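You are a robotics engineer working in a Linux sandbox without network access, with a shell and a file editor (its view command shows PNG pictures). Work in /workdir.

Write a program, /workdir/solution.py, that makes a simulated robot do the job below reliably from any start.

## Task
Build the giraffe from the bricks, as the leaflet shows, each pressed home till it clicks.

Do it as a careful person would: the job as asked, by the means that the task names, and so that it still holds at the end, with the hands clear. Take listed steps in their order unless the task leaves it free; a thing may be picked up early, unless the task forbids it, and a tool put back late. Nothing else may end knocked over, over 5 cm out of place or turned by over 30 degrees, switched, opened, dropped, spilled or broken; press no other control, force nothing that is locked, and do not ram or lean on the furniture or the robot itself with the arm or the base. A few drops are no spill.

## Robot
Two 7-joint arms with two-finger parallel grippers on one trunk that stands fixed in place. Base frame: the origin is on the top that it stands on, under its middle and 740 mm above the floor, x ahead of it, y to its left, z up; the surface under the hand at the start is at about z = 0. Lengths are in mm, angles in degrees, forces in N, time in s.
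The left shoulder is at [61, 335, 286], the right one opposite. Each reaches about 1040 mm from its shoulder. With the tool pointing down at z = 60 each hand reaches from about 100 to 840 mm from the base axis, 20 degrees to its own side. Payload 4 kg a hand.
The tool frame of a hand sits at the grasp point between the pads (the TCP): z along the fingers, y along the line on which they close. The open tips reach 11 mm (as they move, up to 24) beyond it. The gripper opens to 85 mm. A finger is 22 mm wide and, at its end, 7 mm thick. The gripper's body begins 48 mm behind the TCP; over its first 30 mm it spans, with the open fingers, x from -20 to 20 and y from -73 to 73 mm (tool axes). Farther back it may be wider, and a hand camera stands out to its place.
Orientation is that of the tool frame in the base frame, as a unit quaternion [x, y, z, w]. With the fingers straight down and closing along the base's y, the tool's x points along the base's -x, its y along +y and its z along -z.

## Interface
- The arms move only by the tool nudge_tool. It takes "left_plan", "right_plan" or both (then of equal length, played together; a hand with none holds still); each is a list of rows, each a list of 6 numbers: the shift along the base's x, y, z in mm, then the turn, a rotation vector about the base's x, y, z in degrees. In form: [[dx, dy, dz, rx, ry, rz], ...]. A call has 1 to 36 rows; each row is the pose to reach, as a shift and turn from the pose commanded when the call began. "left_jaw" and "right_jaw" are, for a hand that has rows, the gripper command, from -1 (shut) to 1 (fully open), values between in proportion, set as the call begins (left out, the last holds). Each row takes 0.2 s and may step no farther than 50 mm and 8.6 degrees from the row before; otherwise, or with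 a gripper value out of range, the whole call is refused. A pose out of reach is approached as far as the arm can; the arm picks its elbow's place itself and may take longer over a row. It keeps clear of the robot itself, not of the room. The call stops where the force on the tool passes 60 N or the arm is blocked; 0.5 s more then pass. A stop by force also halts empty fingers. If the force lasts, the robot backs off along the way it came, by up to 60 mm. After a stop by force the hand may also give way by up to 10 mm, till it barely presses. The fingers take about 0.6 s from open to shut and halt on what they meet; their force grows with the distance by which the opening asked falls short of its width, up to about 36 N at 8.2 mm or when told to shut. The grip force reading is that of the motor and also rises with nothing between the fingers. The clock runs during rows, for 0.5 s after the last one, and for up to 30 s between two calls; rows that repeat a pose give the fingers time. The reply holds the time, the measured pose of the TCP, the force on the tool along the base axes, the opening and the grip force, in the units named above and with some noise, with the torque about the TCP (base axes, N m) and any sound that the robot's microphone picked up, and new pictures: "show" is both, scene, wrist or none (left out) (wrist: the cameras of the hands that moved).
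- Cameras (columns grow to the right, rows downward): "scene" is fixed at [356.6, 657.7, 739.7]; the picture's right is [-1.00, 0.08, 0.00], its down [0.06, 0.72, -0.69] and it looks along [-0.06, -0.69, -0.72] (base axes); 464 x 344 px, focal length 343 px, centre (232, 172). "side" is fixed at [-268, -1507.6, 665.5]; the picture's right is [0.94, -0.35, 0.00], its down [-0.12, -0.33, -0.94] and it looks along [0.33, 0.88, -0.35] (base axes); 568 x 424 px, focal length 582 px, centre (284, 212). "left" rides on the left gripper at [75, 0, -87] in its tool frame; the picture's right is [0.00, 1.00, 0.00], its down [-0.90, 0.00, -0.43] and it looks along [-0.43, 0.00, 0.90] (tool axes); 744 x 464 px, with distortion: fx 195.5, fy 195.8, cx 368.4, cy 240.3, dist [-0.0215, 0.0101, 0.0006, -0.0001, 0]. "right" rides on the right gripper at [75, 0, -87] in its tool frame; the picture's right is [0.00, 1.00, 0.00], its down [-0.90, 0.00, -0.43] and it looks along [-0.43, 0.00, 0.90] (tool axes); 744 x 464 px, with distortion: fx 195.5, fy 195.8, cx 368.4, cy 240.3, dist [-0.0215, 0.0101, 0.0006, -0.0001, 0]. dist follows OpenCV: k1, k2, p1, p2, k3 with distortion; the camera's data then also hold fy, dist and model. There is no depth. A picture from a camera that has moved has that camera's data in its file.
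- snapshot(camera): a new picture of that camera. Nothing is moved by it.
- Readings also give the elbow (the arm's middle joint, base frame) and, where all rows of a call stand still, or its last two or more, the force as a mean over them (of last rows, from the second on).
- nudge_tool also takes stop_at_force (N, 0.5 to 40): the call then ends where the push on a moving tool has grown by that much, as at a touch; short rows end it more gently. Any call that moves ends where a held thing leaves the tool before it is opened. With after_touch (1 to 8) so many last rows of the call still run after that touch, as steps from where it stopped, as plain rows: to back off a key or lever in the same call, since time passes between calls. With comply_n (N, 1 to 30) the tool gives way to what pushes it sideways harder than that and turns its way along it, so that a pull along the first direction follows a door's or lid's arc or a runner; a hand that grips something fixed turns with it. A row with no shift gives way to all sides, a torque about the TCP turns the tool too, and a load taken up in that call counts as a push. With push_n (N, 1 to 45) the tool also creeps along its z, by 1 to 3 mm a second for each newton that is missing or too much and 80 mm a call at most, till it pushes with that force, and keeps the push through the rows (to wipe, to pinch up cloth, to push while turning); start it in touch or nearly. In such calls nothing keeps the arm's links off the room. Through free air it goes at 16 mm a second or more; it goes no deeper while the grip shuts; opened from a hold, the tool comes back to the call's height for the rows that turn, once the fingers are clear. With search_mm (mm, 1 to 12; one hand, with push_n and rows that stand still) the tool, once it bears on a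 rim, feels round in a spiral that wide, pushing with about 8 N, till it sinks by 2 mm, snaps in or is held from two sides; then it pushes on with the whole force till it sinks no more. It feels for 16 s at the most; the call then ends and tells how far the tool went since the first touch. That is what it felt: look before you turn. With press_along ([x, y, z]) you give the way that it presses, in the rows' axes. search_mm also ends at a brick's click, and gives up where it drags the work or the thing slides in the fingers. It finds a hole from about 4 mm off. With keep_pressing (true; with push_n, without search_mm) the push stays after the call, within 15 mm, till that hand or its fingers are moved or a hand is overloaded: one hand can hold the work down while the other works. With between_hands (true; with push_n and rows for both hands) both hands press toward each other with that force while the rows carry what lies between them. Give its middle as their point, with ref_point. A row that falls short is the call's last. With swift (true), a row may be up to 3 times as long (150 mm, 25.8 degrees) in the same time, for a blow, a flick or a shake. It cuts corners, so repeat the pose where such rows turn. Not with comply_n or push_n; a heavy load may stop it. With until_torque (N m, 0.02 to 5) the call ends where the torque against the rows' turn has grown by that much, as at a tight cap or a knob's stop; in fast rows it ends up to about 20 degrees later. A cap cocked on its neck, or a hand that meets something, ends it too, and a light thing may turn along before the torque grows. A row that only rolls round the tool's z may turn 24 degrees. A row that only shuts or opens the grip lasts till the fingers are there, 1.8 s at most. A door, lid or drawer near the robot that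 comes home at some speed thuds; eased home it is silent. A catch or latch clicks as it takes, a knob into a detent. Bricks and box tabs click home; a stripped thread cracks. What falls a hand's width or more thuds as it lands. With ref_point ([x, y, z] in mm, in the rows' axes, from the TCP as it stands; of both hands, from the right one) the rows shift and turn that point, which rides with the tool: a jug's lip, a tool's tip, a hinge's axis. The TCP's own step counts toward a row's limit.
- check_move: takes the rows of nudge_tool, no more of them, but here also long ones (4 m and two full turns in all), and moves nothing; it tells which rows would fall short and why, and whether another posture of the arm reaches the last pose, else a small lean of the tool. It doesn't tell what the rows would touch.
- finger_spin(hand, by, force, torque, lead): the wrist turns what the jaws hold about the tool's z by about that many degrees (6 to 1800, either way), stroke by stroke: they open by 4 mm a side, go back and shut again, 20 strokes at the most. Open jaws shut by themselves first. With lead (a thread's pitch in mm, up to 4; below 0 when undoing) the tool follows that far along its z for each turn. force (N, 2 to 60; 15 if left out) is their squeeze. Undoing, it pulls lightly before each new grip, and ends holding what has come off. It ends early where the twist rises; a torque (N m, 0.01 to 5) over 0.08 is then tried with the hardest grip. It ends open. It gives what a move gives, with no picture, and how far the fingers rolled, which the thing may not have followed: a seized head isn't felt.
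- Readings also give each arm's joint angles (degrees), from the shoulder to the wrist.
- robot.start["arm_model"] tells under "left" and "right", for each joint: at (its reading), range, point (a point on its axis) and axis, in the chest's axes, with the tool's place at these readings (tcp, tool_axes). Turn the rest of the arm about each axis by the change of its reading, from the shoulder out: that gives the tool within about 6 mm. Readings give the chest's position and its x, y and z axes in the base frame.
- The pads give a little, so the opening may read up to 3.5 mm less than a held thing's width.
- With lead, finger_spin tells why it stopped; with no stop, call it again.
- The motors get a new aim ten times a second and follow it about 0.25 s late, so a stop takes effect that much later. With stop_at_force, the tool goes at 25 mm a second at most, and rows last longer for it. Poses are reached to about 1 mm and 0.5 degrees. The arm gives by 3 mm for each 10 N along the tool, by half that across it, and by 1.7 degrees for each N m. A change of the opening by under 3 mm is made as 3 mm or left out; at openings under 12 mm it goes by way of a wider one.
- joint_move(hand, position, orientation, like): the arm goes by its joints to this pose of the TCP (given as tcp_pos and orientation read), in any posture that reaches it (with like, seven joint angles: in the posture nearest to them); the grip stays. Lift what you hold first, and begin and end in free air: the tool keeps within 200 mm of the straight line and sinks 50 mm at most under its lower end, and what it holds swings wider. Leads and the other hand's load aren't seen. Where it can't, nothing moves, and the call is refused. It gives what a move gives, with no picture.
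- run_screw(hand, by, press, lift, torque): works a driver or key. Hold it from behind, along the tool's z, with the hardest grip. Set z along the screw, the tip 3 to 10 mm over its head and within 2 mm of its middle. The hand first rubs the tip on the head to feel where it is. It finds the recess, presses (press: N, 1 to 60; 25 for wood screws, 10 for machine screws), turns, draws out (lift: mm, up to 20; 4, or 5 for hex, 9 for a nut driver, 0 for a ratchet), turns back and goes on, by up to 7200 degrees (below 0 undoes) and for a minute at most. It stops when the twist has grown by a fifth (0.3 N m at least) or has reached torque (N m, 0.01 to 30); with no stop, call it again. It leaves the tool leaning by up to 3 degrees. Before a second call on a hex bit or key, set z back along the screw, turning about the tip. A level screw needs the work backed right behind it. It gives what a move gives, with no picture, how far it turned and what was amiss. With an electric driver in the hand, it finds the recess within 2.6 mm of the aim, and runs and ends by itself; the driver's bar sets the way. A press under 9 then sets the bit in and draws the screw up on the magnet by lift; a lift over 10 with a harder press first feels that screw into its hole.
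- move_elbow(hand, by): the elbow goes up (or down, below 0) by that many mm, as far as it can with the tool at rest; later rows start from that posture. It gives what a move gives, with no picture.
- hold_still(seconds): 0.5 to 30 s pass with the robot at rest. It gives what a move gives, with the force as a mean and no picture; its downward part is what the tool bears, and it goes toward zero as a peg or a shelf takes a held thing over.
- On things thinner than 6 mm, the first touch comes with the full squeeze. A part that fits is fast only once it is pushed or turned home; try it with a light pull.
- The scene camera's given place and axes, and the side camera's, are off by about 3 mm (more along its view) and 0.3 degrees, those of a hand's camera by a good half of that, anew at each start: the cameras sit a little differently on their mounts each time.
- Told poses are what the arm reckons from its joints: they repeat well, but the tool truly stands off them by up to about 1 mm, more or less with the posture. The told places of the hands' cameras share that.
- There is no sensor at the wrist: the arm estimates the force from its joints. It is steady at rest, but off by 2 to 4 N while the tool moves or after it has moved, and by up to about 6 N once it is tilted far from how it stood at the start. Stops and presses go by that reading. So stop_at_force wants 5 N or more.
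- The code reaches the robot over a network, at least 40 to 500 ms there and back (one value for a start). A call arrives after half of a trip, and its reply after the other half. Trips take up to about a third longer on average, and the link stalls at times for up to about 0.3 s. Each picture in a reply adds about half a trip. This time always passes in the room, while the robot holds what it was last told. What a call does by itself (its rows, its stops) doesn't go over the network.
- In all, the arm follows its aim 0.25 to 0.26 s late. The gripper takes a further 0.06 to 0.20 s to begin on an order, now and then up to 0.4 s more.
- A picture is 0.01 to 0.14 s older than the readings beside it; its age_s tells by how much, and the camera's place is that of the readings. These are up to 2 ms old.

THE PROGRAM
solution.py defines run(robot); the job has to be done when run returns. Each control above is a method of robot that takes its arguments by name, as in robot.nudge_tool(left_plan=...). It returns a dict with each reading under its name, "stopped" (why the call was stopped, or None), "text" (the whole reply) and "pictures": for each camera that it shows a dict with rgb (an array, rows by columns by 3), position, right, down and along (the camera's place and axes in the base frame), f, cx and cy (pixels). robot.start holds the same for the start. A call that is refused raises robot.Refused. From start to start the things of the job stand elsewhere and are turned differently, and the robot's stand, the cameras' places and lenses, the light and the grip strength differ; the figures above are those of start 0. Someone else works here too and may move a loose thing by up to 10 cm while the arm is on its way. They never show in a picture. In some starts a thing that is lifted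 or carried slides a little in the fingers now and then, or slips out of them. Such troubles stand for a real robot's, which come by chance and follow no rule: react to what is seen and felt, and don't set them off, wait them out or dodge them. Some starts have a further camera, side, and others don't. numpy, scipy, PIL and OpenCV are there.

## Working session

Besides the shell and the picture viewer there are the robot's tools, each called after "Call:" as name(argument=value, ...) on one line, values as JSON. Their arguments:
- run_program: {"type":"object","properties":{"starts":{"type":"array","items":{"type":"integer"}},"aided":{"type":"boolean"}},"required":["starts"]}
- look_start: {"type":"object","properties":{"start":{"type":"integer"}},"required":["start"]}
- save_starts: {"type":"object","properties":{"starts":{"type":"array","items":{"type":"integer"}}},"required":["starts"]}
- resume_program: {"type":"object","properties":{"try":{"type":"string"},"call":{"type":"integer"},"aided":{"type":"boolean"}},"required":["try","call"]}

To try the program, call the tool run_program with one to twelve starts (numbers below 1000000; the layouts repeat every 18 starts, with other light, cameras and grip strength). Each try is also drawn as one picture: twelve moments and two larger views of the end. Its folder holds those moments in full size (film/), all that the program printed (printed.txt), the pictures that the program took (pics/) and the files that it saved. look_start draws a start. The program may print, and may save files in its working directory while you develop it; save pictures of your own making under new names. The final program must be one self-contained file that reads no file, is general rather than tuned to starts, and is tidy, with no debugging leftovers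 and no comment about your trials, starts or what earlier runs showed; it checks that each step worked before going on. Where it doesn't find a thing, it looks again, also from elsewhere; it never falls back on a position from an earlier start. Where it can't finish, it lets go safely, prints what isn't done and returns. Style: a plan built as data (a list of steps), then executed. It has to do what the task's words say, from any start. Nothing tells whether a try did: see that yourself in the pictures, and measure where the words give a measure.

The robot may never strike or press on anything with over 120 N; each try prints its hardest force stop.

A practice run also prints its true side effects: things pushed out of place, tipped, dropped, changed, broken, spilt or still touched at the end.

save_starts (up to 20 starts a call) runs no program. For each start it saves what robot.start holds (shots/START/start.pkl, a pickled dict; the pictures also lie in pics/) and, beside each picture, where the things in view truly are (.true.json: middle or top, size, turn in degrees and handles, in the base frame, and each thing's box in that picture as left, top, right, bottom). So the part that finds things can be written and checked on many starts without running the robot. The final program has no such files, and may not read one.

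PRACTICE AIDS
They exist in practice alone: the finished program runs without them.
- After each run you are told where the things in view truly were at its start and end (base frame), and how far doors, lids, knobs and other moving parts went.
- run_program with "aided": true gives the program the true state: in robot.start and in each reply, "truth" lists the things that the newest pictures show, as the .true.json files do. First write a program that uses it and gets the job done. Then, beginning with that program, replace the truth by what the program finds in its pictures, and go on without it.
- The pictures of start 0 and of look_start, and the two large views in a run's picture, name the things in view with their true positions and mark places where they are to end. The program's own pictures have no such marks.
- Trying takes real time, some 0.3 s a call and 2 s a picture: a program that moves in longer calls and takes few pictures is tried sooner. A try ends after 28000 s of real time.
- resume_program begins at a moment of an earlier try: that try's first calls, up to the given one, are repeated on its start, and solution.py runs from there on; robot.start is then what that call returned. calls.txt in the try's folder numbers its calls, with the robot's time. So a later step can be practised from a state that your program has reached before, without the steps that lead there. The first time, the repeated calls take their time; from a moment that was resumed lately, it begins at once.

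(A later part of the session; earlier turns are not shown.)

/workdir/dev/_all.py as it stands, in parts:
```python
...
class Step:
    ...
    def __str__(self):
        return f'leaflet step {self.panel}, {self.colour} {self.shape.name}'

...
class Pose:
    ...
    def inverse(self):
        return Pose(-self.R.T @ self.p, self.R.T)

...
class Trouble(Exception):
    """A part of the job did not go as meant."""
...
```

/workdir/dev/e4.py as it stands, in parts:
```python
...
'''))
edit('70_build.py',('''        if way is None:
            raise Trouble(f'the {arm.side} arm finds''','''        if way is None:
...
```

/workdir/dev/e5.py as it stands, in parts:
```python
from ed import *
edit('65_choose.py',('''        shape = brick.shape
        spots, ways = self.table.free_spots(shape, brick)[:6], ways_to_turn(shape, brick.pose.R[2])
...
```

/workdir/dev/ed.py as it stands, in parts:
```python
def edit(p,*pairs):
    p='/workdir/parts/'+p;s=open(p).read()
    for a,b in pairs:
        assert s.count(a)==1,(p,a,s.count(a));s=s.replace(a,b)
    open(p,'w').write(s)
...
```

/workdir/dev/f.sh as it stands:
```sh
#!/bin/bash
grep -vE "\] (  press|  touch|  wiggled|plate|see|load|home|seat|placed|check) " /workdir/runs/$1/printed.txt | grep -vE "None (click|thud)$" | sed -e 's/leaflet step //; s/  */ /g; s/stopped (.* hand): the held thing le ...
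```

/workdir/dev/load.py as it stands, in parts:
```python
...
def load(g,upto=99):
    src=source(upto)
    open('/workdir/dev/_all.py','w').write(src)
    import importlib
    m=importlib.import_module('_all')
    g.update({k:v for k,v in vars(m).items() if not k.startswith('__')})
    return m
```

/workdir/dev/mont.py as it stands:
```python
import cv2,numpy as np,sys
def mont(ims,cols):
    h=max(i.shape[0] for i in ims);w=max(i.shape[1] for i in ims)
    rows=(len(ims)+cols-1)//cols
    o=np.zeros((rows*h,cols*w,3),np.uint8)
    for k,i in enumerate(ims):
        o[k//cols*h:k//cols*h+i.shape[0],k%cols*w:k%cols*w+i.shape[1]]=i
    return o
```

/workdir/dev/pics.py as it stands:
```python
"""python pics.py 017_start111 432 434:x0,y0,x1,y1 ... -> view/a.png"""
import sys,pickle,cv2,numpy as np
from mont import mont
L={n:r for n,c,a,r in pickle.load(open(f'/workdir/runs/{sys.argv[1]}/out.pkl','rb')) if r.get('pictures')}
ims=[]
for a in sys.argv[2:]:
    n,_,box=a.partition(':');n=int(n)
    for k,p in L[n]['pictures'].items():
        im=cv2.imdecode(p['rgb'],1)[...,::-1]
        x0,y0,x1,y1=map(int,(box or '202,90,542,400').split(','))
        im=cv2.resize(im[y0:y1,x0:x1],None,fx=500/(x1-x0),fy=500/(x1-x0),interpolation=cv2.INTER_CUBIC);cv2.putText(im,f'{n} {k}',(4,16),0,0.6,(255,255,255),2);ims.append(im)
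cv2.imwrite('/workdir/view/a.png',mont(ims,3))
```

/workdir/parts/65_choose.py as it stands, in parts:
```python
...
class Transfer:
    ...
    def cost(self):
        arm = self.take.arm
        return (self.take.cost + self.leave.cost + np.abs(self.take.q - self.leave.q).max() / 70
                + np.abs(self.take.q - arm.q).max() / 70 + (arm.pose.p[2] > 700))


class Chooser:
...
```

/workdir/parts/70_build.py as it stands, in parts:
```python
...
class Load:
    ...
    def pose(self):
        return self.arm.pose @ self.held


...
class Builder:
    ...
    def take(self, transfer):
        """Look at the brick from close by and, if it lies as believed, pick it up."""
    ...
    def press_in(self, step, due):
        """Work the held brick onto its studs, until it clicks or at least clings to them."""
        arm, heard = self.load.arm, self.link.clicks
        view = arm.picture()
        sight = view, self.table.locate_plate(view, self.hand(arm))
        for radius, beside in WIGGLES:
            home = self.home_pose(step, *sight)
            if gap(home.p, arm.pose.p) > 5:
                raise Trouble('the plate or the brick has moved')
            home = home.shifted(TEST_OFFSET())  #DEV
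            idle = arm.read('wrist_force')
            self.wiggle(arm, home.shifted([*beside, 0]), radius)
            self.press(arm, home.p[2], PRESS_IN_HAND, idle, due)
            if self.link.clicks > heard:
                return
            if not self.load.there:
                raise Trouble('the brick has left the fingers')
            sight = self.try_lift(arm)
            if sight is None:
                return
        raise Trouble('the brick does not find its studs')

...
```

Call:
run_program(starts=[39,40,41,43,44,45], aided=true)

```text
start 39: the program ran to its end; ended at 806 s after 422 calls; force stops 0; side effects: none; picture: runs/021_start39/film.png
truly, at the start (base frame, mm): green base plate middle [252.0, 42.0, 5.0], turned 92.0 degrees; brown two-by-two brick middle [57.0, 85.0, 12.0], turned 19.0 degrees; brown two-by-two brick middle [174.0, 199.0, 12.0], turned 163.0 degrees; light green two-by-two brick middle [427.0, 269.0, 12.0], turned 30.0 degrees; yellow two-by-two brick middle [149.0, 74.0, 12.0], turned -178.0 degrees; yellow two-by-two brick middle [183.0, 418.0, 12.0], turned 179.0 degrees; light green two-by-two sloped brick middle [132.0, -268.0, 12.0], turned 135.0 degrees; yellow two-by-six brick middle [368.0, 87.0, 12.0], turned -43.0 degrees; yellow two-by-two sloped brick middle [335.0, 186.0, 12.0], turned -101.0 degrees; orange two-by-two brick middle [305.0, -115.0, 12.0], turned 125.0 degrees; yellow two-by-two brick middle [245.0, 373.0, 12.0], turned -167.0 degrees; orange two-by-two brick middle [263.0, -219.0, 12.0], turned -118.0 degrees; yellow two-by-two brick middle [469.0, -237.0, 12.0], turned 32.0 degrees; orange two-by-two brick middle [325.0, 402.0, 12.0], turned 127.0 degrees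; yellow two-by-four brick middle [213.0, -156.0, 12.0], turned -175.0 degrees; brown two-by-two sloped brick middle [359.0, -44.0, 12.0], turned 120.0 degrees
truly, at the end (base frame, mm): green base plate middle [246.0, 43.0, 5.0], turned 94.0 degrees; brown two-by-two brick middle [246.0, 43.0, 18.0], turned 4.0 degrees; brown two-by-two brick middle [251.0, -21.0, 18.0], turned 94.0 degrees; light green two-by-two brick middle [241.0, 107.0, 18.0], turned 94.0 degrees; yellow two-by-two brick middle [246.0, 43.0, 37.0], turned -176.0 degrees; yellow two-by-two brick middle [247.0, 43.0, 114.0], turned -176.0 degrees; light green two-by-two sloped brick middle [241.0, 107.0, 37.0], turned 94.0 degrees; yellow two-by-six brick middle [249.0, 11.0, 57.0], turned -86.0 degrees; yellow two-by-two sloped brick middle [251.0, -21.0, 76.0], turned -86.0 degrees; orange two-by-two brick middle [249.0, 11.0, 76.0], turned -176.0 degrees; yellow two-by-two brick middle [246.0, 43.0, 76.0], turned -176.0 degrees; orange two-by-two brick middle [247.0, 43.0, 95.0], turned -86.0 degrees; yellow two-by-two brick middle [251.0, -21.0, 37.0], turned 94.0 degrees; orange two-by-two brick middle [247.0, 43.0, 133.0], turned 94.0 degrees; yellow two-by-four brick middle [246.0, 59.0, 153.0], turned -86.0 degrees; brown two-by-two sloped brick middle [247.0, 43.0, 172.0], turned 94.0 degrees

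start 40: the program ran to its end; ended at 794 s after 419 calls; force stops 0; side effects: none; picture: runs/021_start40/film.png
truly, at the start (base frame, mm): green base plate middle [278.0, 102.0, 5.0], turned 90.0 degrees; brown two-by-two brick middle [421.0, 253.0, 12.0], turned 25.0 degrees; brown two-by-two brick middle [250.0, 253.0, 12.0], turned 86.0 degrees; light green two-by-two brick middle [375.0, 322.0, 12.0], turned -4.0 degrees; yellow two-by-two brick middle [168.0, 107.0, 12.0], turned 102.0 degrees; yellow two-by-two brick middle [288.0, 373.0, 12.0], turned -96.0 degrees; light green two-by-two sloped brick middle [144.0, -10.0, 12.0], turned -173.0 degrees; yellow two-by-six brick middle [420.0, 39.0, 12.0], turned 100.0 degrees; yellow two-by-two sloped brick middle [103.0, 47.0, 12.0], turned 149.0 degrees; orange two-by-two brick middle [307.0, -136.0, 12.0], turned -32.0 degrees; yellow two-by-two brick middle [92.0, 243.0, 12.0], turned -112.0 degrees; orange two-by-two brick middle [383.0, -327.0, 12.0], turned 7.0 degrees; yellow two-by-two brick middle [251.0, -250.0, 12.0], turned 88.0 degrees; orange two-by-two brick middle [274.0, 545.0, 12.0], turned -113.0 degrees; yellow two-by-four brick middle [424.0, -127.0, 12.0], turned -87.0 degrees; brown two-by-two sloped brick middle [571.0, 352.0, 12.0], turned 149.0 degrees
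truly, at the end (base frame, mm): green base plate middle [275.0, 100.0, 5.0], turned 91.0 degrees; brown two-by-two brick middle [276.0, 36.0, 18.0], turned 1.0 degrees; brown two-by-two brick middle [275.0, 100.0, 18.0], turned 91.0 degrees; light green two-by-two brick middle [275.0, 164.0, 18.0], turned 1.0 degrees; yellow two-by-two brick middle [275.0, 100.0, 37.0], turned 91.0 degrees; yellow two-by-two brick middle [275.0, 100.0, 76.0], turned -89.0 degrees; light green two-by-two sloped brick middle [275.0, 164.0, 37.0], turned 91.0 degrees; yellow two-by-six brick middle [276.0, 68.0, 57.0], turned 91.0 degrees; yellow two-by-two sloped brick middle [276.0, 36.0, 76.0], turned -89.0 degrees; orange two-by-two brick middle [276.0, 68.0, 76.0], turned 1.0 degrees; yellow two-by-two brick middle [275.0, 100.0, 114.0], turned -179.0 degrees; orange two-by-two brick middle [275.0, 100.0, 95.0], turned 91.0 degrees; yellow two-by-two brick middle [276.0, 36.0, 37.0], turned 91.0 degrees; orange two-by-two brick middle [276.0, 100.0, 133.0], turned -179.0 degrees; yellow two-by-four brick middle [275.0, 116.0, 153.0], turned -89.0 degrees; brown two-by-two sloped brick middle [276.0, 100.0, 172.0], turned 91.0 degrees

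start 41: the program ran to its end; ended at 828 s after 439 calls; force stops 0; side effects: none; picture: runs/021_start41/film.png
truly, at the start (base frame, mm): green base plate middle [215.0, -176.0, 5.0], turned 93.0 degrees; brown two-by-two brick middle [439.0, 125.0, 12.0], turned -145.0 degrees; brown two-by-two brick middle [346.0, 128.0, 12.0], turned -16.0 degrees; light green two-by-two brick middle [317.0, -13.0, 12.0], turned -60.0 degrees; yellow two-by-two brick middle [350.0, 47.0, 12.0], turned 54.0 degrees; yellow two-by-two brick middle [377.0, -157.0, 12.0], turned -154.0 degrees; light green two-by-two sloped brick middle [333.0, -488.0, 12.0], turned 15.0 degrees; yellow two-by-six brick middle [426.0, 22.0, 12.0], turned -88.0 degrees; yellow two-by-two sloped brick middle [374.0, -90.0, 12.0], turned 97.0 degrees; orange two-by-two brick middle [246.0, -339.0, 12.0], turned -60.0 degrees; yellow two-by-two brick middle [198.0, 106.0, 12.0], turned -91.0 degrees; orange two-by-two brick middle [326.0, -389.0, 12.0], turned -69.0 degrees; yellow two-by-two brick middle [126.0, -259.0, 12.0], turned 30.0 degrees; orange two-by-two brick middle [134.0, -34.0, 12.0], turned 178.0 degrees; yellow two-by-four brick middle [391.0, -285.0, 12.0], turned -56.0 degrees; brown two-by-two sloped brick middle [288.0, 139.0, 12.0], turned -128.0 degrees
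truly, at the end (base frame, mm): green base plate middle [216.0, -180.0, 5.0], turned 94.0 degrees; brown two-by-two brick middle [216.0, -180.0, 18.0], turned -176.0 degrees; brown two-by-two brick middle [221.0, -244.0, 18.0], turned -86.0 degrees; light green two-by-two brick middle [211.0, -116.0, 18.0], turned -86.0 degrees; yellow two-by-two brick middle [216.0, -180.0, 37.0], turned 4.0 degrees; yellow two-by-two brick middle [221.0, -244.0, 37.0], turned -176.0 degrees; light green two-by-two sloped brick middle [211.0, -116.0, 37.0], turned 94.0 degrees; yellow two-by-six brick middle [218.0, -212.0, 57.0], turned -86.0 degrees; yellow two-by-two sloped brick middle [221.0, -244.0, 76.0], turned -86.0 degrees; orange two-by-two brick middle [218.0, -212.0, 76.0], turned -86.0 degrees; yellow two-by-two brick middle [216.0, -180.0, 76.0], turned -86.0 degrees; orange two-by-two brick middle [216.0, -180.0, 95.0], turned -86.0 degrees; yellow two-by-two brick middle [216.0, -180.0, 114.0], turned 4.0 degrees; orange two-by-two brick middle [216.0, -180.0, 133.0], turned -176.0 degrees; yellow two-by-four brick middle [215.0, -164.0, 153.0], turned -86.0 degrees; brown two-by-two sloped brick middle [216.0, -180.0, 172.0], turned 94.0 degrees

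start 43: the program ran to its end; ended at 769 s after 389 calls; force stops 0; side effects: none; picture: runs/021_start43/film.png
truly, at the start (base frame, mm): green base plate middle [237.0, -120.0, 5.0], turned 88.0 degrees; brown two-by-two brick middle [378.0, 154.0, 12.0], turned 74.0 degrees; brown two-by-two brick middle [236.0, 199.0, 12.0], turned 24.0 degrees; light green two-by-two brick middle [405.0, 225.0, 12.0], turned 104.0 degrees; yellow two-by-two brick middle [119.0, -117.0, 12.0], turned -172.0 degrees; yellow two-by-two brick middle [109.0, 17.0, 12.0], turned 69.0 degrees; light green two-by-two sloped brick middle [232.0, 27.0, 12.0], turned -77.0 degrees; yellow two-by-six brick middle [181.0, 387.0, 12.0], turned -165.0 degrees; yellow two-by-two sloped brick middle [448.0, 126.0, 12.0], turned 72.0 degrees; orange two-by-two brick middle [362.0, -160.0, 12.0], turned 106.0 degrees; yellow two-by-two brick middle [226.0, 118.0, 12.0], turned -47.0 degrees; orange two-by-two brick middle [397.0, -248.0, 12.0], turned 59.0 degrees; yellow two-by-two brick middle [45.0, -211.0, 12.0], turned -120.0 degrees; orange two-by-two brick middle [416.0, -85.0, 12.0], turned -89.0 degrees; yellow two-by-four brick middle [237.0, -328.0, 12.0], turned -31.0 degrees; brown two-by-two sloped brick middle [134.0, 146.0, 12.0], turned -166.0 degrees
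truly, at the end (base frame, mm): green base plate middle [233.0, -116.0, 5.0], turned 92.0 degrees; brown two-by-two brick middle [234.0, -180.0, 18.0], turned 2.0 degrees; brown two-by-two brick middle [233.0, -116.0, 18.0], turned 2.0 degrees; light green two-by-two brick middle [231.0, -52.0, 18.0], turned 91.0 degrees; yellow two-by-two brick middle [234.0, -180.0, 37.0], turned -178.0 degrees; yellow two-by-two brick middle [233.0, -116.0, 114.0], turned 92.0 degrees; light green two-by-two sloped brick middle [231.0, -52.0, 37.0], turned 91.0 degrees; yellow two-by-six brick middle [234.0, -148.0, 57.0], turned -88.0 degrees; yellow two-by-two sloped brick middle [234.0, -180.0, 76.0], turned -88.0 degrees; orange two-by-two brick middle [233.0, -116.0, 95.0], turned 92.0 degrees; yellow two-by-two brick middle [233.0, -116.0, 76.0], turned -88.0 degrees; orange two-by-two brick middle [233.0, -116.0, 133.0], turned 92.0 degrees; yellow two-by-two brick middle [233.0, -116.0, 37.0], turned -88.0 degrees; orange two-by-two brick middle [234.0, -148.0, 76.0], turned -88.0 degrees; yellow two-by-four brick middle [232.0, -100.0, 153.0], turned -88.0 degrees; brown two-by-two sloped brick middle [233.0, -116.0, 172.0], turned 92.0 degrees

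start 44: the program ran to its end; ended at 717 s after 362 calls; force stops 0; side effects: none; picture: runs/021_start44/film.png
truly, at the start (base frame, mm): green base plate middle [217.0, -5.0, 5.0], turned 0.0 degrees; brown two-by-two brick middle [495.0, 434.0, 12.0], turned 174.0 degrees; brown two-by-two brick middle [411.0, 135.0, 12.0], turned 118.0 degrees; light green two-by-two brick middle [342.0, 247.0, 12.0], turned -156.0 degrees; yellow two-by-two brick middle [376.0, 392.0, 12.0], turned 127.0 degrees; yellow two-by-two brick middle [334.0, 521.0, 12.0], turned -175.0 degrees; light green two-by-two sloped brick middle [239.0, -111.0, 12.0], turned -153.0 degrees; yellow two-by-six brick middle [166.0, 133.0, 12.0], turned 82.0 degrees; yellow two-by-two sloped brick middle [430.0, 476.0, 12.0], turned 121.0 degrees; orange two-by-two brick middle [436.0, -49.0, 12.0], turned 130.0 degrees; yellow two-by-two brick middle [194.0, 262.0, 12.0], turned -47.0 degrees; orange two-by-two brick middle [324.0, 121.0, 12.0], turned 0.0 degrees; yellow two-by-two brick middle [249.0, -172.0, 12.0], turned 139.0 degrees; orange two-by-two brick middle [414.0, 199.0, 12.0], turned -140.0 degrees; yellow two-by-four brick middle [343.0, -213.0, 12.0], turned -63.0 degrees; brown two-by-two sloped brick middle [254.0, 126.0, 12.0], turned 104.0 degrees
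truly, at the end (base frame, mm): green base plate middle [218.0, -3.0, 5.0], turned 1.0 degrees; brown two-by-two brick middle [218.0, -3.0, 18.0], turned 91.0 degrees; brown two-by-two brick middle [154.0, -4.0, 18.0], turned 91.0 degrees; light green two-by-two brick middle [282.0, -1.0, 18.0], turned -179.0 degrees; yellow two-by-two brick middle [218.0, -3.0, 114.0], turned 91.0 degrees; yellow two-by-two brick middle [218.0, -3.0, 37.0], turned 91.0 degrees; light green two-by-two sloped brick middle [282.0, -1.0, 37.0], turned 1.0 degrees; yellow two-by-six brick middle [186.0, -3.0, 57.0], turned 1.0 degrees; yellow two-by-two sloped brick middle [154.0, -4.0, 76.0], turned -179.0 degrees; orange two-by-two brick middle [186.0, -3.0, 76.0], turned -179.0 degrees; yellow two-by-two brick middle [218.0, -3.0, 76.0], turned -89.0 degrees; orange two-by-two brick middle [218.0, -3.0, 95.0], turned 1.0 degrees; yellow two-by-two brick middle [154.0, -4.0, 37.0], turned -179.0 degrees; orange two-by-two brick middle [218.0, -3.0, 133.0], turned -179.0 degrees; yellow two-by-four brick middle [234.0, -2.0, 153.0], turned 1.0 degrees; brown two-by-two sloped brick middle [218.0, -2.0, 172.0], turned 1.0 degrees

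start 45: the program ran to its end; ended at 832 s after 426 calls; force stops 0; side effects: none; picture: runs/021_start45/film.png
truly, at the start (base frame, mm): green base plate middle [280.0, -178.0, 5.0], turned -87.0 degrees; brown two-by-two brick middle [390.0, -286.0, 12.0], turned 1.0 degrees; brown two-by-two brick middle [433.0, -167.0, 12.0], turned -10.0 degrees; light green two-by-two brick middle [370.0, -59.0, 12.0], turned 74.0 degrees; yellow two-by-two brick middle [375.0, 92.0, 12.0], turned 13.0 degrees; yellow two-by-two brick middle [186.0, 153.0, 12.0], turned 69.0 degrees; light green two-by-two sloped brick middle [337.0, -363.0, 12.0], turned -28.0 degrees; yellow two-by-six brick middle [270.0, 186.0, 12.0], turned 40.0 degrees; yellow two-by-two sloped brick middle [377.0, -131.0, 12.0], turned -131.0 degrees; orange two-by-two brick middle [200.0, -355.0, 12.0], turned -83.0 degrees; yellow two-by-two brick middle [57.0, -177.0, 12.0], turned 154.0 degrees; orange two-by-two brick middle [162.0, -290.0, 12.0], turned -21.0 degrees; yellow two-by-two brick middle [190.0, -410.0, 12.0], turned 22.0 degrees; orange two-by-two brick middle [192.0, 6.0, 12.0], turned 69.0 degrees; yellow two-by-four brick middle [280.0, -546.0, 12.0], turned 39.0 degrees; brown two-by-two sloped brick middle [269.0, 101.0, 12.0], turned 164.0 degrees
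truly, at the end (base frame, mm): green base plate middle [277.0, -179.0, 5.0], turned -85.0 degrees; brown two-by-two brick middle [277.0, -179.0, 18.0], turned 5.0 degrees; brown two-by-two brick middle [283.0, -243.0, 18.0], turned 5.0 degrees; light green two-by-two brick middle [272.0, -115.0, 18.0], turned 95.0 degrees; yellow two-by-two brick middle [277.0, -179.0, 37.0], turned 5.0 degrees; yellow two-by-two brick middle [278.0, -179.0, 76.0], turned 5.0 degrees; light green two-by-two sloped brick middle [272.0, -115.0, 37.0], turned 95.0 degrees; yellow two-by-six brick middle [280.0, -211.0, 57.0], turned -85.0 degrees; yellow two-by-two sloped brick middle [283.0, -243.0, 76.0], turned -85.0 degrees; orange two-by-two brick middle [278.0, -179.0, 95.0], turned -175.0 degrees; yellow two-by-two brick middle [283.0, -243.0, 37.0], turned -175.0 degrees; orange two-by-two brick middle [278.0, -179.0, 133.0], turned 5.0 degrees; yellow two-by-two brick middle [278.0, -179.0, 114.0], turned 5.0 degrees; orange two-by-two brick middle [280.0, -211.0, 76.0], turned 95.0 degrees; yellow two-by-four brick middle [276.0, -163.0, 153.0], turned 95.0 degrees; brown two-by-two sloped brick middle [278.0, -179.0, 172.0], turned 95.0 degrees
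```

```bash
cd /workdir; cat > dev/g.sh <<'E'
#!/bin/bash
for r in "$@"; do echo "== $r clicks $(grep -o 'click' /workdir/runs/$r/printed.txt | wc -l) pops $(grep -o ' pop' /workdir/runs/$r/printed.txt | wc -l) lifts $(grep -c '] lift' /workdir/runs/$r/printed.txt) looks $(grep -c '] look_at' /workdir/runs/$r/printed.txt)"; /workdir/dev/f.sh $r 150 | grep -vE "look_at|to None|\] lift (-?0|1)\.| edge |cpu|^ *$|pushed 0 0 [-0-9.]+ 0$"; done
E
chmod +x dev/g.sh; dev/g.sh 021_start{39,40,41,43,44,45}
```

```text
== 021_start39 clicks 16 pops 1 lifts 5 looks 5
[21 62] !! nudge_tool stopped in row 3 (right hand): the held thing left the tool; the commanded pose is now the measured one None
2, brown 2x2 brick: stopped in row 3 (right hand): the held thing left the tool; the commanded pose is now the measured one
[22 63] !! nudge_tool stopped in row 1 (right hand): the held thing left the tool; the commanded pose is now the measured one None
2, brown 2x2 brick: stopped in row 1 (right hand): the held thing left the tool; the commanded pose is now the measured one
[128 245] transfer 3, lime sloped brick right [ 134.5 -267.23 -0.07] tool z [-0.54 0.54 -0.64] to [ 95.08 180. 0. ] [-0.77 0. -0.64]
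[360 665] lift -2.04
[366 679] lift -1.75
[373 693] lift -3.45
[412 789] !! nudge_tool None pop
The giraffe is built.
== 021_start40 clicks 15 pops 0 lifts 1 looks 6
[217 419] transfer 5, yellow sloped brick left [100.96 46.82 -0.13] tool z [-0.29 0.18 -0.94] to [ 263.48 -103.48 0. ] [ 0.24 -0.24 -0.94]
[228 447] refused it found no way there; nothing moved {'position': array([251.9, -91.8, 82.6]), 'like': array([ 57.8, 32.2, -18.3, 119.9, 60.7, 21.3,
[300 581] transfer 7, yellow 2x2 brick right [ 91.45 246.36 0.04] tool z [ 0.13 0.32 -0.94] to [100. 140. 0.] [ 0.34 0. -0.94]
[382 719] lift 7.73
The giraffe is built.
== 021_start41 clicks 15 pops 0 lifts 1 looks 2
[205 377] !! joint_move SLIP
5, yellow sloped brick: SLIP
[214 392] transfer 5, yellow sloped brick right [ 347.09 -198.74 16. ] tool z [-0.58 0.29 -0.77] to [340. -2.12 15.9 ] [ 0.77 -0. -0.64]
[234 432] transfer 5, yellow sloped brick left [340.67 -3.81 15.98] tool z [-0. 0.64 -0.77] to [343.48 -16.52 0. ] [-0.41 -0.41 -0.82]
[314 593] transfer 7, yellow 2x2 brick left [ 126.91 -260.96 0.1 ] tool z [ 0.33 -0.55 -0.77] to [ 260. -380. 0.] [-0.45 -0.45 -0.77]
[401 753] lift 6.82
The giraffe is built.
== 021_start43 clicks 15 pops 0 lifts 2 looks 1
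[131 270] transfer 4, yellow 2x6 brick left [179.28 390.12 -0.12] tool z [-0.62 -0.16 -0.77] to [ 60. -180. 0.] [-0.45 -0.45 -0.77]
The giraffe is built.
== 021_start44 clicks 15 pops 0 lifts 1 looks 1
[23 52] refused it found no way there; nothing moved {'position': array([ 433.8, -302.4, 1023.3]), 'like': array([ 4. , -12. , 0. , 42. , 0. , 50. , 1
The giraffe is built.
== 021_start45 clicks 15 pops 0 lifts 0 looks 5
[251 450] !! joint_move SLIP
6, orange 2x2 brick: SLIP
[282 528] transfer 6, orange 2x2 brick left [ 161.52 -292.05 -0.05] tool z [-0.28 -0.71 -0.64] to [ 100. -180. 0.] [-0.54 -0.54 -0.64]
[292 558] transfer 6, orange 2x2 brick left [ 200.41 -372.32 15.88] tool z [-0.09 -0.33 -0.94] to [ 100. -180. 0.] [-0.58 -0.58 -0.57]
The giraffe is built.
```

```bash
cd /workdir; awk -F'[][ ]' '$2>=345' runs/021_start39/printed.txt | grep -v "] see" | sed -e 's/leaflet step //; s/  */ /g' | cut -c1-170 | head -100
```

```text
2, brown 2x2 brick: stopped in row 3 (right hand): the held thing left the tool; the commanded pose is now the measured one
2, brown 2x2 brick: stopped in row 1 (right hand): the held thing left the tool; the commanded pose is now the measured one
[349 646] plate [251.01 40.33 -0.25] [-1.15 0.29 94.57] 63.49 0.48 [0.48 0.45 0.46 0.44]
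[349 646] load [15.8 2.14 30.66] 0.67 free [ 0.41 -0.19 -0.24] [-0.35 -0.91 0. ] 0.69 1.02
[349 646] home [-1.85 -0.05 41.63] [-0.16 0.01 -0.59] tips [7.21 7.21] 0.01 dz -0.86 0.00
[349 646] seat 0 1.00
[352 650] plate [249.84 40.61 -1.03] [-0.52 0.09 93.84] 65.41 0.52 [0.52]
[352 650] load [15.96 2.11 30.61] 0.67 free [ 0.22 -0.11 0.02] [-0.17 -1.11 -0.03] 0.70 1.03
[352 650] home [ 1.06 -0.35 12.24] [-0.16 0.01 0.62] tips [7.16 7.16] -0.00 dz -0.81 -1.03
[353 654] touch [ 0.36 -0.13 5.24] [-2.1 1.5 7.5]
[354 657] wiggled [ 0.46 -0.33 5.14] [-0.8 1.2 7. ]
[355 659] press -3.00 5.04 [-2.62 3.48 18.71] -1
[356 661] press -4.63 4.74 [-3.14 2.18 20.34] -1
[357 662] press -5.64 4.44 [-1.66 2.05 21.69] -1
[360 665] plate [249.3 40.16 -2.04] [-0.19 -0.09 93.7 ] 65.53 0.50 [0.5 0.47 0.44 0.45]
[360 665] lift -2.04
[360 665] load [16.24 1.79 29.81] 0.68 free [ 0.08 -0.01 -0.04] [ 0.1 -0.16 0.06] 0.68 1.00
[360 665] home [ 0.91 -0.59 13.56] [-0.16 0.01 0.19] tips [6.36 6.36] -0.02 dz -0.01 -2.04
[361 670] touch [ 0.4 -0.06 6.06] [-2. 2.2 9.5]
[362 675] wiggled [ 0.5 -0.66 5.86] [-0.7 0.8 9.2]
[363 677] press -3.00 5.86 [-1.61 3.26 21.79] -1
[366 679] plate [249.43 40.24 -1.75] [ 0.14 -0.51 93.62] 65.38 0.51 [0.51]
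[366 679] lift -1.75
[366 679] load [16.35 1.96 29.96] 0.68 free [ 0.09 -0.03 -0.06] [ 0.07 -0.14 0.05] 0.68 1.00
[366 679] home [ 0.45 -0.4 12.88] [-0.16 0.01 0.26] tips [6.51 6.51] -0.02 dz -0.17 -1.75
[367 683] touch [-0.04 0.06 5.48] [-2.7 1.8 6.4]
[368 687] wiggled [ 0.46 -0.44 5.48] [-1.1 0.8 8.7]
[369 689] press -3.00 5.48 [-1.39 2.18 18.92] -1
[370 690] press -4.55 5.48 [-1.96 3.23 23.62] -1
[373 693] plate [249.55 39.76 -3.45] [ 0.34 -0.34 93.58] 65.68 0.49 [0.49 0.46 0.45 0.47]
[373 693] lift -3.45
[373 693] load [16.49 1.99 29.69] 0.68 free [ 0. -0.04 0.05] [ 0.03 -0.22 0.03] 0.68 1.00
[373 693] home [ 0.17 -0.69 14.35] [-0.16 0.01 0.31] tips [6.24 6.24] -0.03 dz 0.11 -3.45
[374 698] touch [-0.21 -0.29 7.24] [-1.7 3.7 14.5]
[375 702] wiggled [ 0.19 -0.59 7.24] [-2.2 1.2 13.6]
[376 704] press -3.00 7.24 [-2.59 3.48 22.88] -1
[379 706] plate [249.98 38.84 -0.04] [-0.73 0.36 94. ] 64.13 0.50 [0.5 0.48 0.36 0.47]
[379 706] lift -0.04
[379 706] load [16.15 1.58 29.93] 0.68 free [ 0.07 -0.05 -0.07] [ 0.01 -0.07 0.02] 0.68 1.00
[379 706] home [-1.41 0.8 11.52] [-0.16 0.01 -0.03] tips [6.49 6.49] -0.01 dz -0.14 -0.04
[380 711] touch [0.21 0.14 4.02] [-1.1 0.9 5.5]
[381 714] wiggled [-0.29 -0.96 4.12] [-1.5 -0.2 3.6]
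[382 716] press -3.00 4.02 [-1.62 3.07 16.73] -1
[383 718] press -5.38 4.02 [-2.21 4.05 21.37] -1
[386 721] plate [250.42 39.38 0.1 ] [-0.75 0.35 94. ] 63.50 0.52 [0.52]
[386 721] lift 0.10
[386 721] load [16.43 1.97 29.79] 0.68 free [ 0.06 0.01 -0.06] [-0. -0.01 0.05] 0.67 1.00
[386 721] home [-2.14 0.65 11.52] [ 0. -0. -0.03] tips [6.35 6.35] -0.03 dz 0.00 0.10
[387 724] touch [-0.1 -0.18 4.12] [-0.9 -1. 4.4]
[388 731] wiggled [-0.4 1.12 3.02] [-1.8 -0.3 3.3]
[389 733] !! nudge_tool None click
[389 733] press -3.00 0.22 [-1.6 0.08 10.85] 0
[393 737] plate [249.1 41.13 0.11] [ 0.04 0.28 94.21] 79.03 0.52 [0.52]
[393 737] placed [ 0.23 -0.01 0.57] 0.70 yellow
[393 737] transfer 10, brown sloped brick right [358.27 -43.66 0.05] tool z [ 0. -0. -1.] to None [ 0. -0. -1.]
[399 751] plate hidden 43.65 0.74 [245.87 41.98 0.29]
[406 776] plate [246.85 42.22 -0.34] [ 0.24 0.06 94.32] 75.45 0.57 [0.57]
[406 776] load [ 0.33 0.14 30.37] 0.63 free [ 0.2 0.01 -0.6 ] [ 0.12 1.05 -0.14] 0.63 1.01
[406 776] home [-0.26 -1.73 41.63] [-0.08 -0.08 0.14] tips [6.92 6.92] -0.02 dz -0.81 0.00
[406 776] seat 52 0.62
[409 779] plate [246.59 42.1 0.18] [ 0.26 0.12 94.33] 74.38 0.57 [0.57]
[409 779] load [-0.14 0.01 30.35] 0.63 free [ 0.24 0.02 -0.54] [ 0.12 0.62 -0.18] 0.62 1.01
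[409 779] home [-0.26 0.22 11.87] [-0.08 -0.08 0.13] tips [6.9 6.9] 0.01 dz -0.79 0.18
[410 783] touch [ 0.15 -0.02 2.97] [0.8 1.1 3.1]
[411 787] wiggled [0.25 0.08 2.87] [1.2 1.6 3.4]
[412 789] !! nudge_tool None pop
[412 789] press -3.00 1.97 [-1.06 -2.09 9.87] -2
[413 790] !! nudge_tool None click
[413 790] press -5.56 -0.63 [-0.34 -1.15 10.9 ] -1
[414 792] !! nudge_tool None click
[414 792] press -8.11 -0.63 [-0.82 -1.77 15.4 ] 0
[418 796] plate [246.45 42.62 0.35] [ 0.12 0.25 94.42] 78.81 0.57 [0.57]
[418 796] placed [-0.3 -0.01 -0.3 ] 0.72 brown
[420 800] plate [246.45 42.98 -0.59] [ 0.37 0.4 94.44] 67.17 0.52 [0.52]
[420 800] check 10, brown sloped brick 9 0.22
[420 800] check 9, yellow 2x4 brick 9 0.68
[420 800] check 8, orange 2x2 brick 9 1.00
[420 800] check 7, yellow 2x2 brick 9 0.59
[420 800] check 6, orange 2x2 brick 9 0.99
[420 800] check 5, orange 2x2 brick 9 0.91
[420 800] check 5, yellow sloped brick 9 0.85
[420 800] check 5, yellow 2x2 brick 9 0.84
[420 800] check 4, yellow 2x6 brick 9 0.89
[420 800] check 3, yellow 2x2 brick 9 0.91
[420 800] check 3, yellow 2x2 brick 9 0.95
[420 800] check 3, lime sloped brick 9 1.00
[420 800] check 2, brown 2x2 brick 9 0.05
[420 800] check 2, brown 2x2 brick 9 0.11
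[420 800] check 2, lime 2x2 brick 9 0.98
The giraffe is built.
[422 806] cpu 90.67
```

```bash
cd /workdir; for x in "40 372 395" "41 390 415"; do set -- $x; awk -F'[][ ]' -v a=$2 -v b=$3 '$2>=a && $2<=b' runs/021_start$1/printed.txt | grep -v "] see" | sed -e 's/leaflet step //; s/  */ /g' | cut -c1-150; echo; done
```

```text
[373 703] plate [273.86 102.34 -0.25] [ 0.26 0.16 90.89] 80.23 0.54 [0.54]
[373 703] load [-16.3 -0.14 31.18] 0.70 free [ 0.11 0.03 -0.14] [ 0.02 0.05 -0.01] 0.70 1.00
[373 703] home [-0.32 0.01 12.53] [-0.08 0.08 -0.08] tips [7.73 7.73] -0.02 dz -0.82 -0.25
[374 706] touch [-0.08 -0.58 3.46] [-2.5 -2.2 3.6]
[375 710] wiggled [0.42 0.22 2.76] [-2.4 -3.7 2.9]
[376 712] press -3.00 1.56 [-2.93 -0.32 11.15] -1
[377 714] press -5.56 -0.44 [-2.54 -0.24 13.41] -1
[378 715] press -8.11 -0.44 [-3.22 0.6 18.43] -1
[379 717] press -9.85 -0.54 [-2.46 3.08 23.51] -1
[382 719] plate [274.87 101.32 7.73] [ 0.18 0.29 90.78] 74.52 0.58 [0.58]
[382 719] lift 7.73
[386 724] plate [274.87 101.45 0.06] [ 0.19 0.27 90.84] 85.90 0.47 [0.47 0.44 0.42 0.43]
[386 724] placed [ 0.31 -0.25 -1.16] 0.64 yellow
[389 733] !! nudge_tool None click
[389 733] press -3.00 -0.08 [-0.56 1.02 7.75] 0
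[391 735] pushed 0 0 0.02 0
[392 736] transfer 10, brown sloped brick left [572.74 354.94 -0.02] tool z [ 0. -0. -1.] to None [ 0. -0. -1.]

[390 733] plate [ 214.88 -179.39 -0.27] [ 0.09 -0.34 94.39] 76.72 0.54 [0.54]
[390 733] load [-15.71 0.49 31. ] 0.68 free [ 0.16 -0.05 -0.24] [-0.14 0.09 -0.07] 0.68 1.01
[390 733] home [ 0.75 0.3 11.7 ] [-0. 0. 0.22] tips [7.55 7.55] 0.02 dz -1.33 -0.27
[391 737] touch [0.21 0.13 3.2 ] [ 0. -1.5 2.7]
[392 740] wiggled [0.61 0.33 2.1 ] [-0.2 -2.6 0.4]
[393 742] press -3.00 1.80 [-1.22 1.25 7.82] -1
[394 744] press -5.56 1.40 [-0.33 1.6 11.01] -1
[395 746] press -8.11 -0.60 [-0.05 1.66 11.05] -1
[396 747] press -10.67 -0.60 [-0.42 3.2 16.05] -1
[397 749] press -13.22 -0.70 [-0.68 4.28 19.35] -1
[398 750] press -14.61 -0.70 [-1.05 3.41 22.38] -1
[401 753] plate [ 215.63 -179.69 6.82] [-0.04 -0.3 94.42] 75.60 0.54 [0.54]
[401 753] lift 6.82
[405 758] plate [ 215.89 -180.04 -0.64] [-0.04 -0.2 94.39] 84.83 0.45 [0.45 0.41 0.39 0.42]
[405 758] placed [ 0.34 0.07 -0.57] 0.65 yellow
[408 767] !! nudge_tool None click
[408 767] press -3.00 0.02 [0.24 1.02 5.1 ] 0
[410 769] pushed 0 0 0.12 0
[411 771] transfer 10, brown sloped brick left [288.34 138.56 -0.01] tool z [-0. -0. -1.] to None [-0. 0. -1.]
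```

```bash
cd /workdir/dev; OMP_NUM_THREADS=1 python pics.py 021_start39 349 352 373 386 393 406; cat seatstat.py; python seatstat.py 021 | tail -30
```

```text
import re,sys,glob,numpy as np
for f in sorted(sum((glob.glob(f'/workdir/runs/{a}*/printed.txt') for a in sys.argv[1:]),[])):
    print(f.split('/')[-2]);line=''
    for l in open(f):
        m=re.match(r'\[(\d+) \d+\] +(\S+) (.*)',l)
        if not m: continue
        n,k,r=m.groups()
        if k=='transfer': name=re.sub(r'leaflet step | brick| \[.*','',r)
        if k=='touch':
            if line: print(line)
            line=f'{n:>3} {name[:22]:22} '+re.match(r'\[.*?\]',r).group(0).replace('  ',' ')
        if k=='wiggled': line+=' w'+re.match(r'\[.*?\]',r).group(0).replace('  ',' ')
        if k=='press' and line:
            v=r.replace('[',' ').replace(']',' ').split();line+=f' |{float(v[1]):.1f} {float(v[4]):.0f}N'+'*'*int(v[5])
    print(line)
 61 2, lime 2x2 left       [-0.04 -0.19 2.9 ] w[-0.04 -0.19 2.8 ] |0.9 9N |-0.2 14N
 81 3, yellow 2x2 left     [0.16 0.16 3.02] w[-0.54 -0.34 2.92] |0.0 11N
103 3, yellow 2x2 left     [ 0.05 -0.12 4.26] w[ 0.15 -0.62 3.96] |1.7 12N |1.4 18N |1.2 20N
124 3, lime sloped left    [-0.47 0.01 2.79] w[0.03 0.61 2.89] |0.5 8N |-0.4 13N
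147 4, yellow 2x6 right    [-0.19 0.28 3.45] w[-0.29 0.58 3.25] |3.0 15N |2.9 20N |0.8 18N |-0.2 23N |-0.6 5N |-0.6 18N |-0.6 30N |-0.7 45N |-0.5 5N |-0.6 17N |-0.6 31N |-0.7 43N |-0.7 45N
186 5, orange 2x2 right    [-0.5 -0.22 2.16] w[0.5 0.08 2.16] |-0.0 7N |-1.0 9N
209 5, yellow sloped left  [-0.15 -0.5  3.92] w[-0.65 -0.3  2.72] |0.7 8N |-0.4 13N
232 5, yellow 2x2 right    [-0.14 -0.04 2.45] w[-0.24 -0.34 2.25] |-0.6 8N |-0.9 13N
252 6, orange 2x2 right    [-0.25 -0.01 2.24] w[ 0.45 -0.21 2.34] |0.3 9N |-1.3 10N
275 7, yellow 2x2 left     [ 0.61 -0.32 3.85] w[-0.39 0.18 2.85] |0.8 8N |-0.5 11N
297 8, orange 2x2 left     [0.1 0.3 2.73] w[-0.2  0.6  2.53] |0.7 10N |-0.7 13N
318 9, yellow 2x4 left     [0.09 0.26 4.15] w[-0.21 -0.14 3.95] |1.8 9N |0.8 14N
342 10, brown sloped right [ 0.37 -0.04 3.99] w[-0.53 0.46 3.89] |3.9 15N |3.8 19N |3.7 23N
350 10, brown sloped right [-0.19 0.21 3.55] w[-0.59 -0.49 2.55] |1.9 11N |-0.6 11N
021_start45
 20 2, brown 2x2 left      [0.17 0.12 3.91] w[0.67 0.12 2.81] |2.5 10N |0.4 12N |-0.4 14N
 41 2, brown 2x2 left      [0.48 0.18 2.96] w[ 0.08 -0.62 2.46] |2.2 11N |-0.0 12N |-0.7 14N
 62 2, lime 2x2 left       [0.21 0.08 4.73] w[ 0.71 -1.02 4.53] |1.8 8N
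 82 3, yellow 2x2 left     [0.91 0.2 3.12] w[-0.39 0.9  2.72] |2.3 9N |-0.1 9N |-0.8 11N
103 3, yellow 2x2 left     [0.17 0.  2.94] w[-0.13 0.2  2.74] |2.3 11N |-0.4 10N
126 3, lime sloped right   [ 0.31 -0.09 3.35] w[0.11 0.31 3.15] |0.5 11N
145 4, yellow 2x6 right    [0.04 0.25 3.41] w[0.44 0.45 3.21] |2.9 16N |1.0 17N |0.1 23N |-0.3 7N |-0.4 22N |-0.5 36N |-0.5 47N |-0.5 6N |-0.6 20N |-0.6 34N |-0.6 47N
186 5, orange 2x2 left     [-0.14 -0.61 4.23] w[0.16 0.99 2.93] |2.5 10N |0.1 10N
208 5, yellow sloped left  [-0.25 -0.27 4.13] w[-0.05 -0.57 3.73] |3.3 10N |1.3 11N |1.2 15N |1.1 19N |1.0 21N
234 5, yellow 2x2 right    [-0.15 0.12 2.96] w[-0.45 -0.28 2.76] |-0.2 9N
323 6, orange 2x2 left     [-0.24 -0.02 2.8 ] w[-0.04 0.28 2.6 ] |1.9 8N |0.4 9N |-0.7 14N
345 7, yellow 2x2 left     [ 0.12 -0.07 2.66] w[-0.48 -0.37 2.76] |2.0 8N |1.6 11N |-0.8 12N |-0.9 17N
369 8, orange 2x2 left     [ 0.1 -0.22 3.21] w[-0.2 -0.12 2.71] |2.1 9N |1.7 12N |-0.5 13N
394 9, yellow 2x4 right    [ 0.13 -0.28 2.56] w[-0.37 -0.08 2.46] |0.3 10N |-0.7 14N
416 10, brown sloped right [-0.12 0.21 3.13] w[0.08 0.51 3.03] |1.0 11N |-0.4 14N
```

View /workdir/view/a.png

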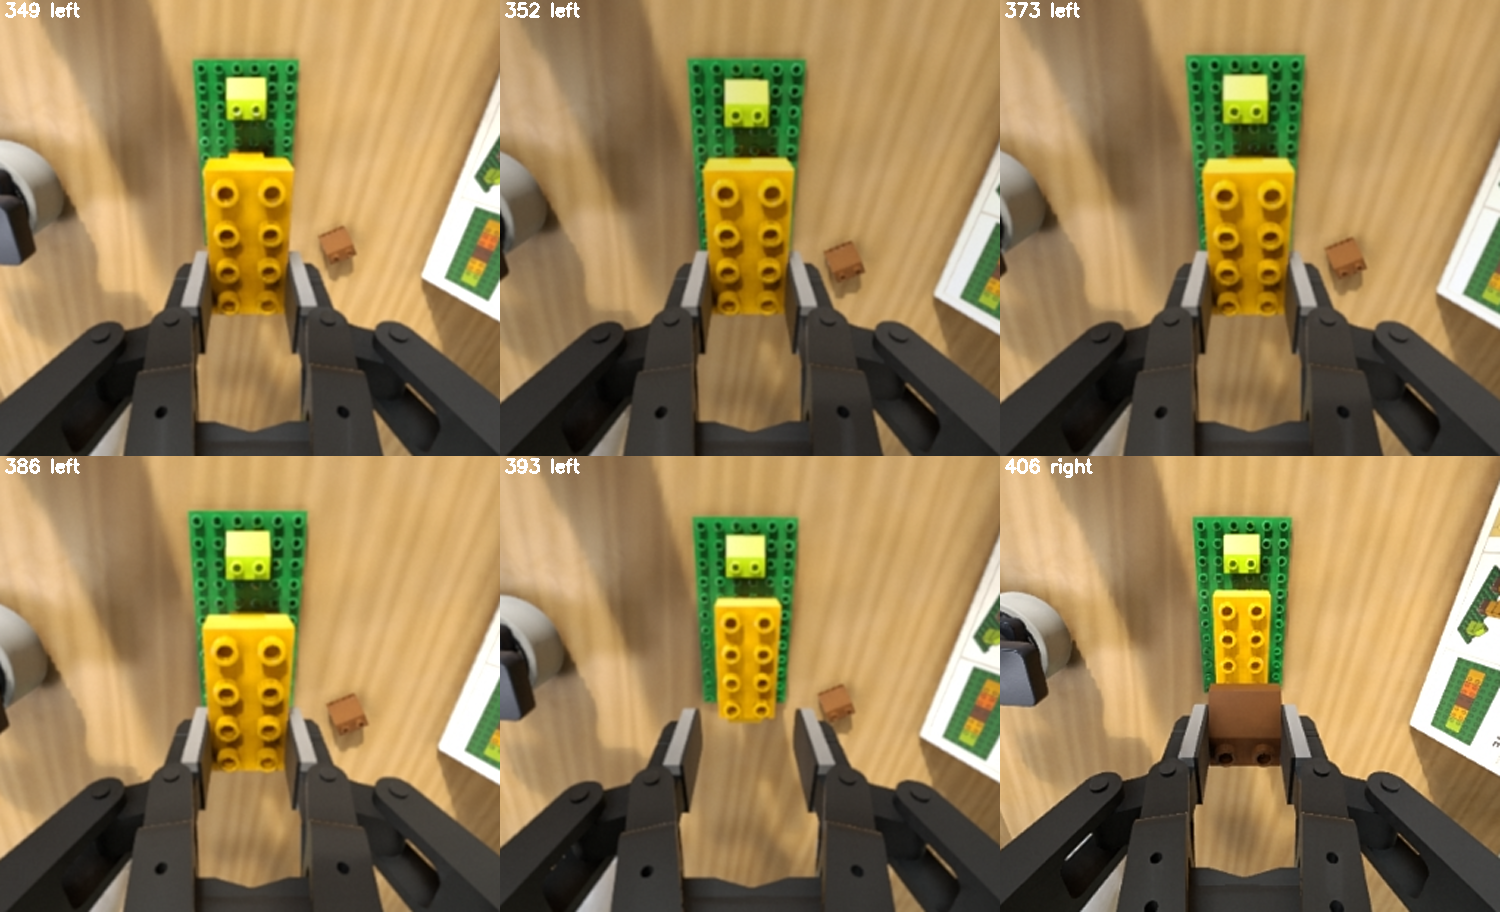

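```bash
cd /workdir/dev; cat > e6.py <<'E'
from ed import *
edit('65_choose.py',('''        arm = self.take.arm
        return (self.take.cost + self.leave.cost + np.abs(self.take.q - self.leave.q).max() / 70
                + np.abs(self.take.q - arm.q).max() / 70 + (arm.pose.p[2] > 700))
''','''        arm = self.take.arm
        hides_seat = self.grip.tool.inverse().p[0] > 8      # the brick juts out under the camera
        return (self.take.cost + self.leave.cost + np.abs(self.take.q - self.leave.q).max() / 70
                + np.abs(self.take.q - arm.q).max() / 70 + (arm.pose.p[2] > 700) + 5 * hides_seat)
'''))
edit('70_build.py',('''            if self.link.clicks > heard:
                return
            if not self.load.there:
                raise Trouble('the brick has left the fingers')
''','''            if self.link.clicks > heard:
                return
            if not self.load.there:
                raise Trouble('the brick has left the fingers')
            if arm.pose.p[2] < home.p[2] + 1:
                return
'''))
E
python e6.py; cd ..; dev/make.sh
```

```text
2240 solution.py
```

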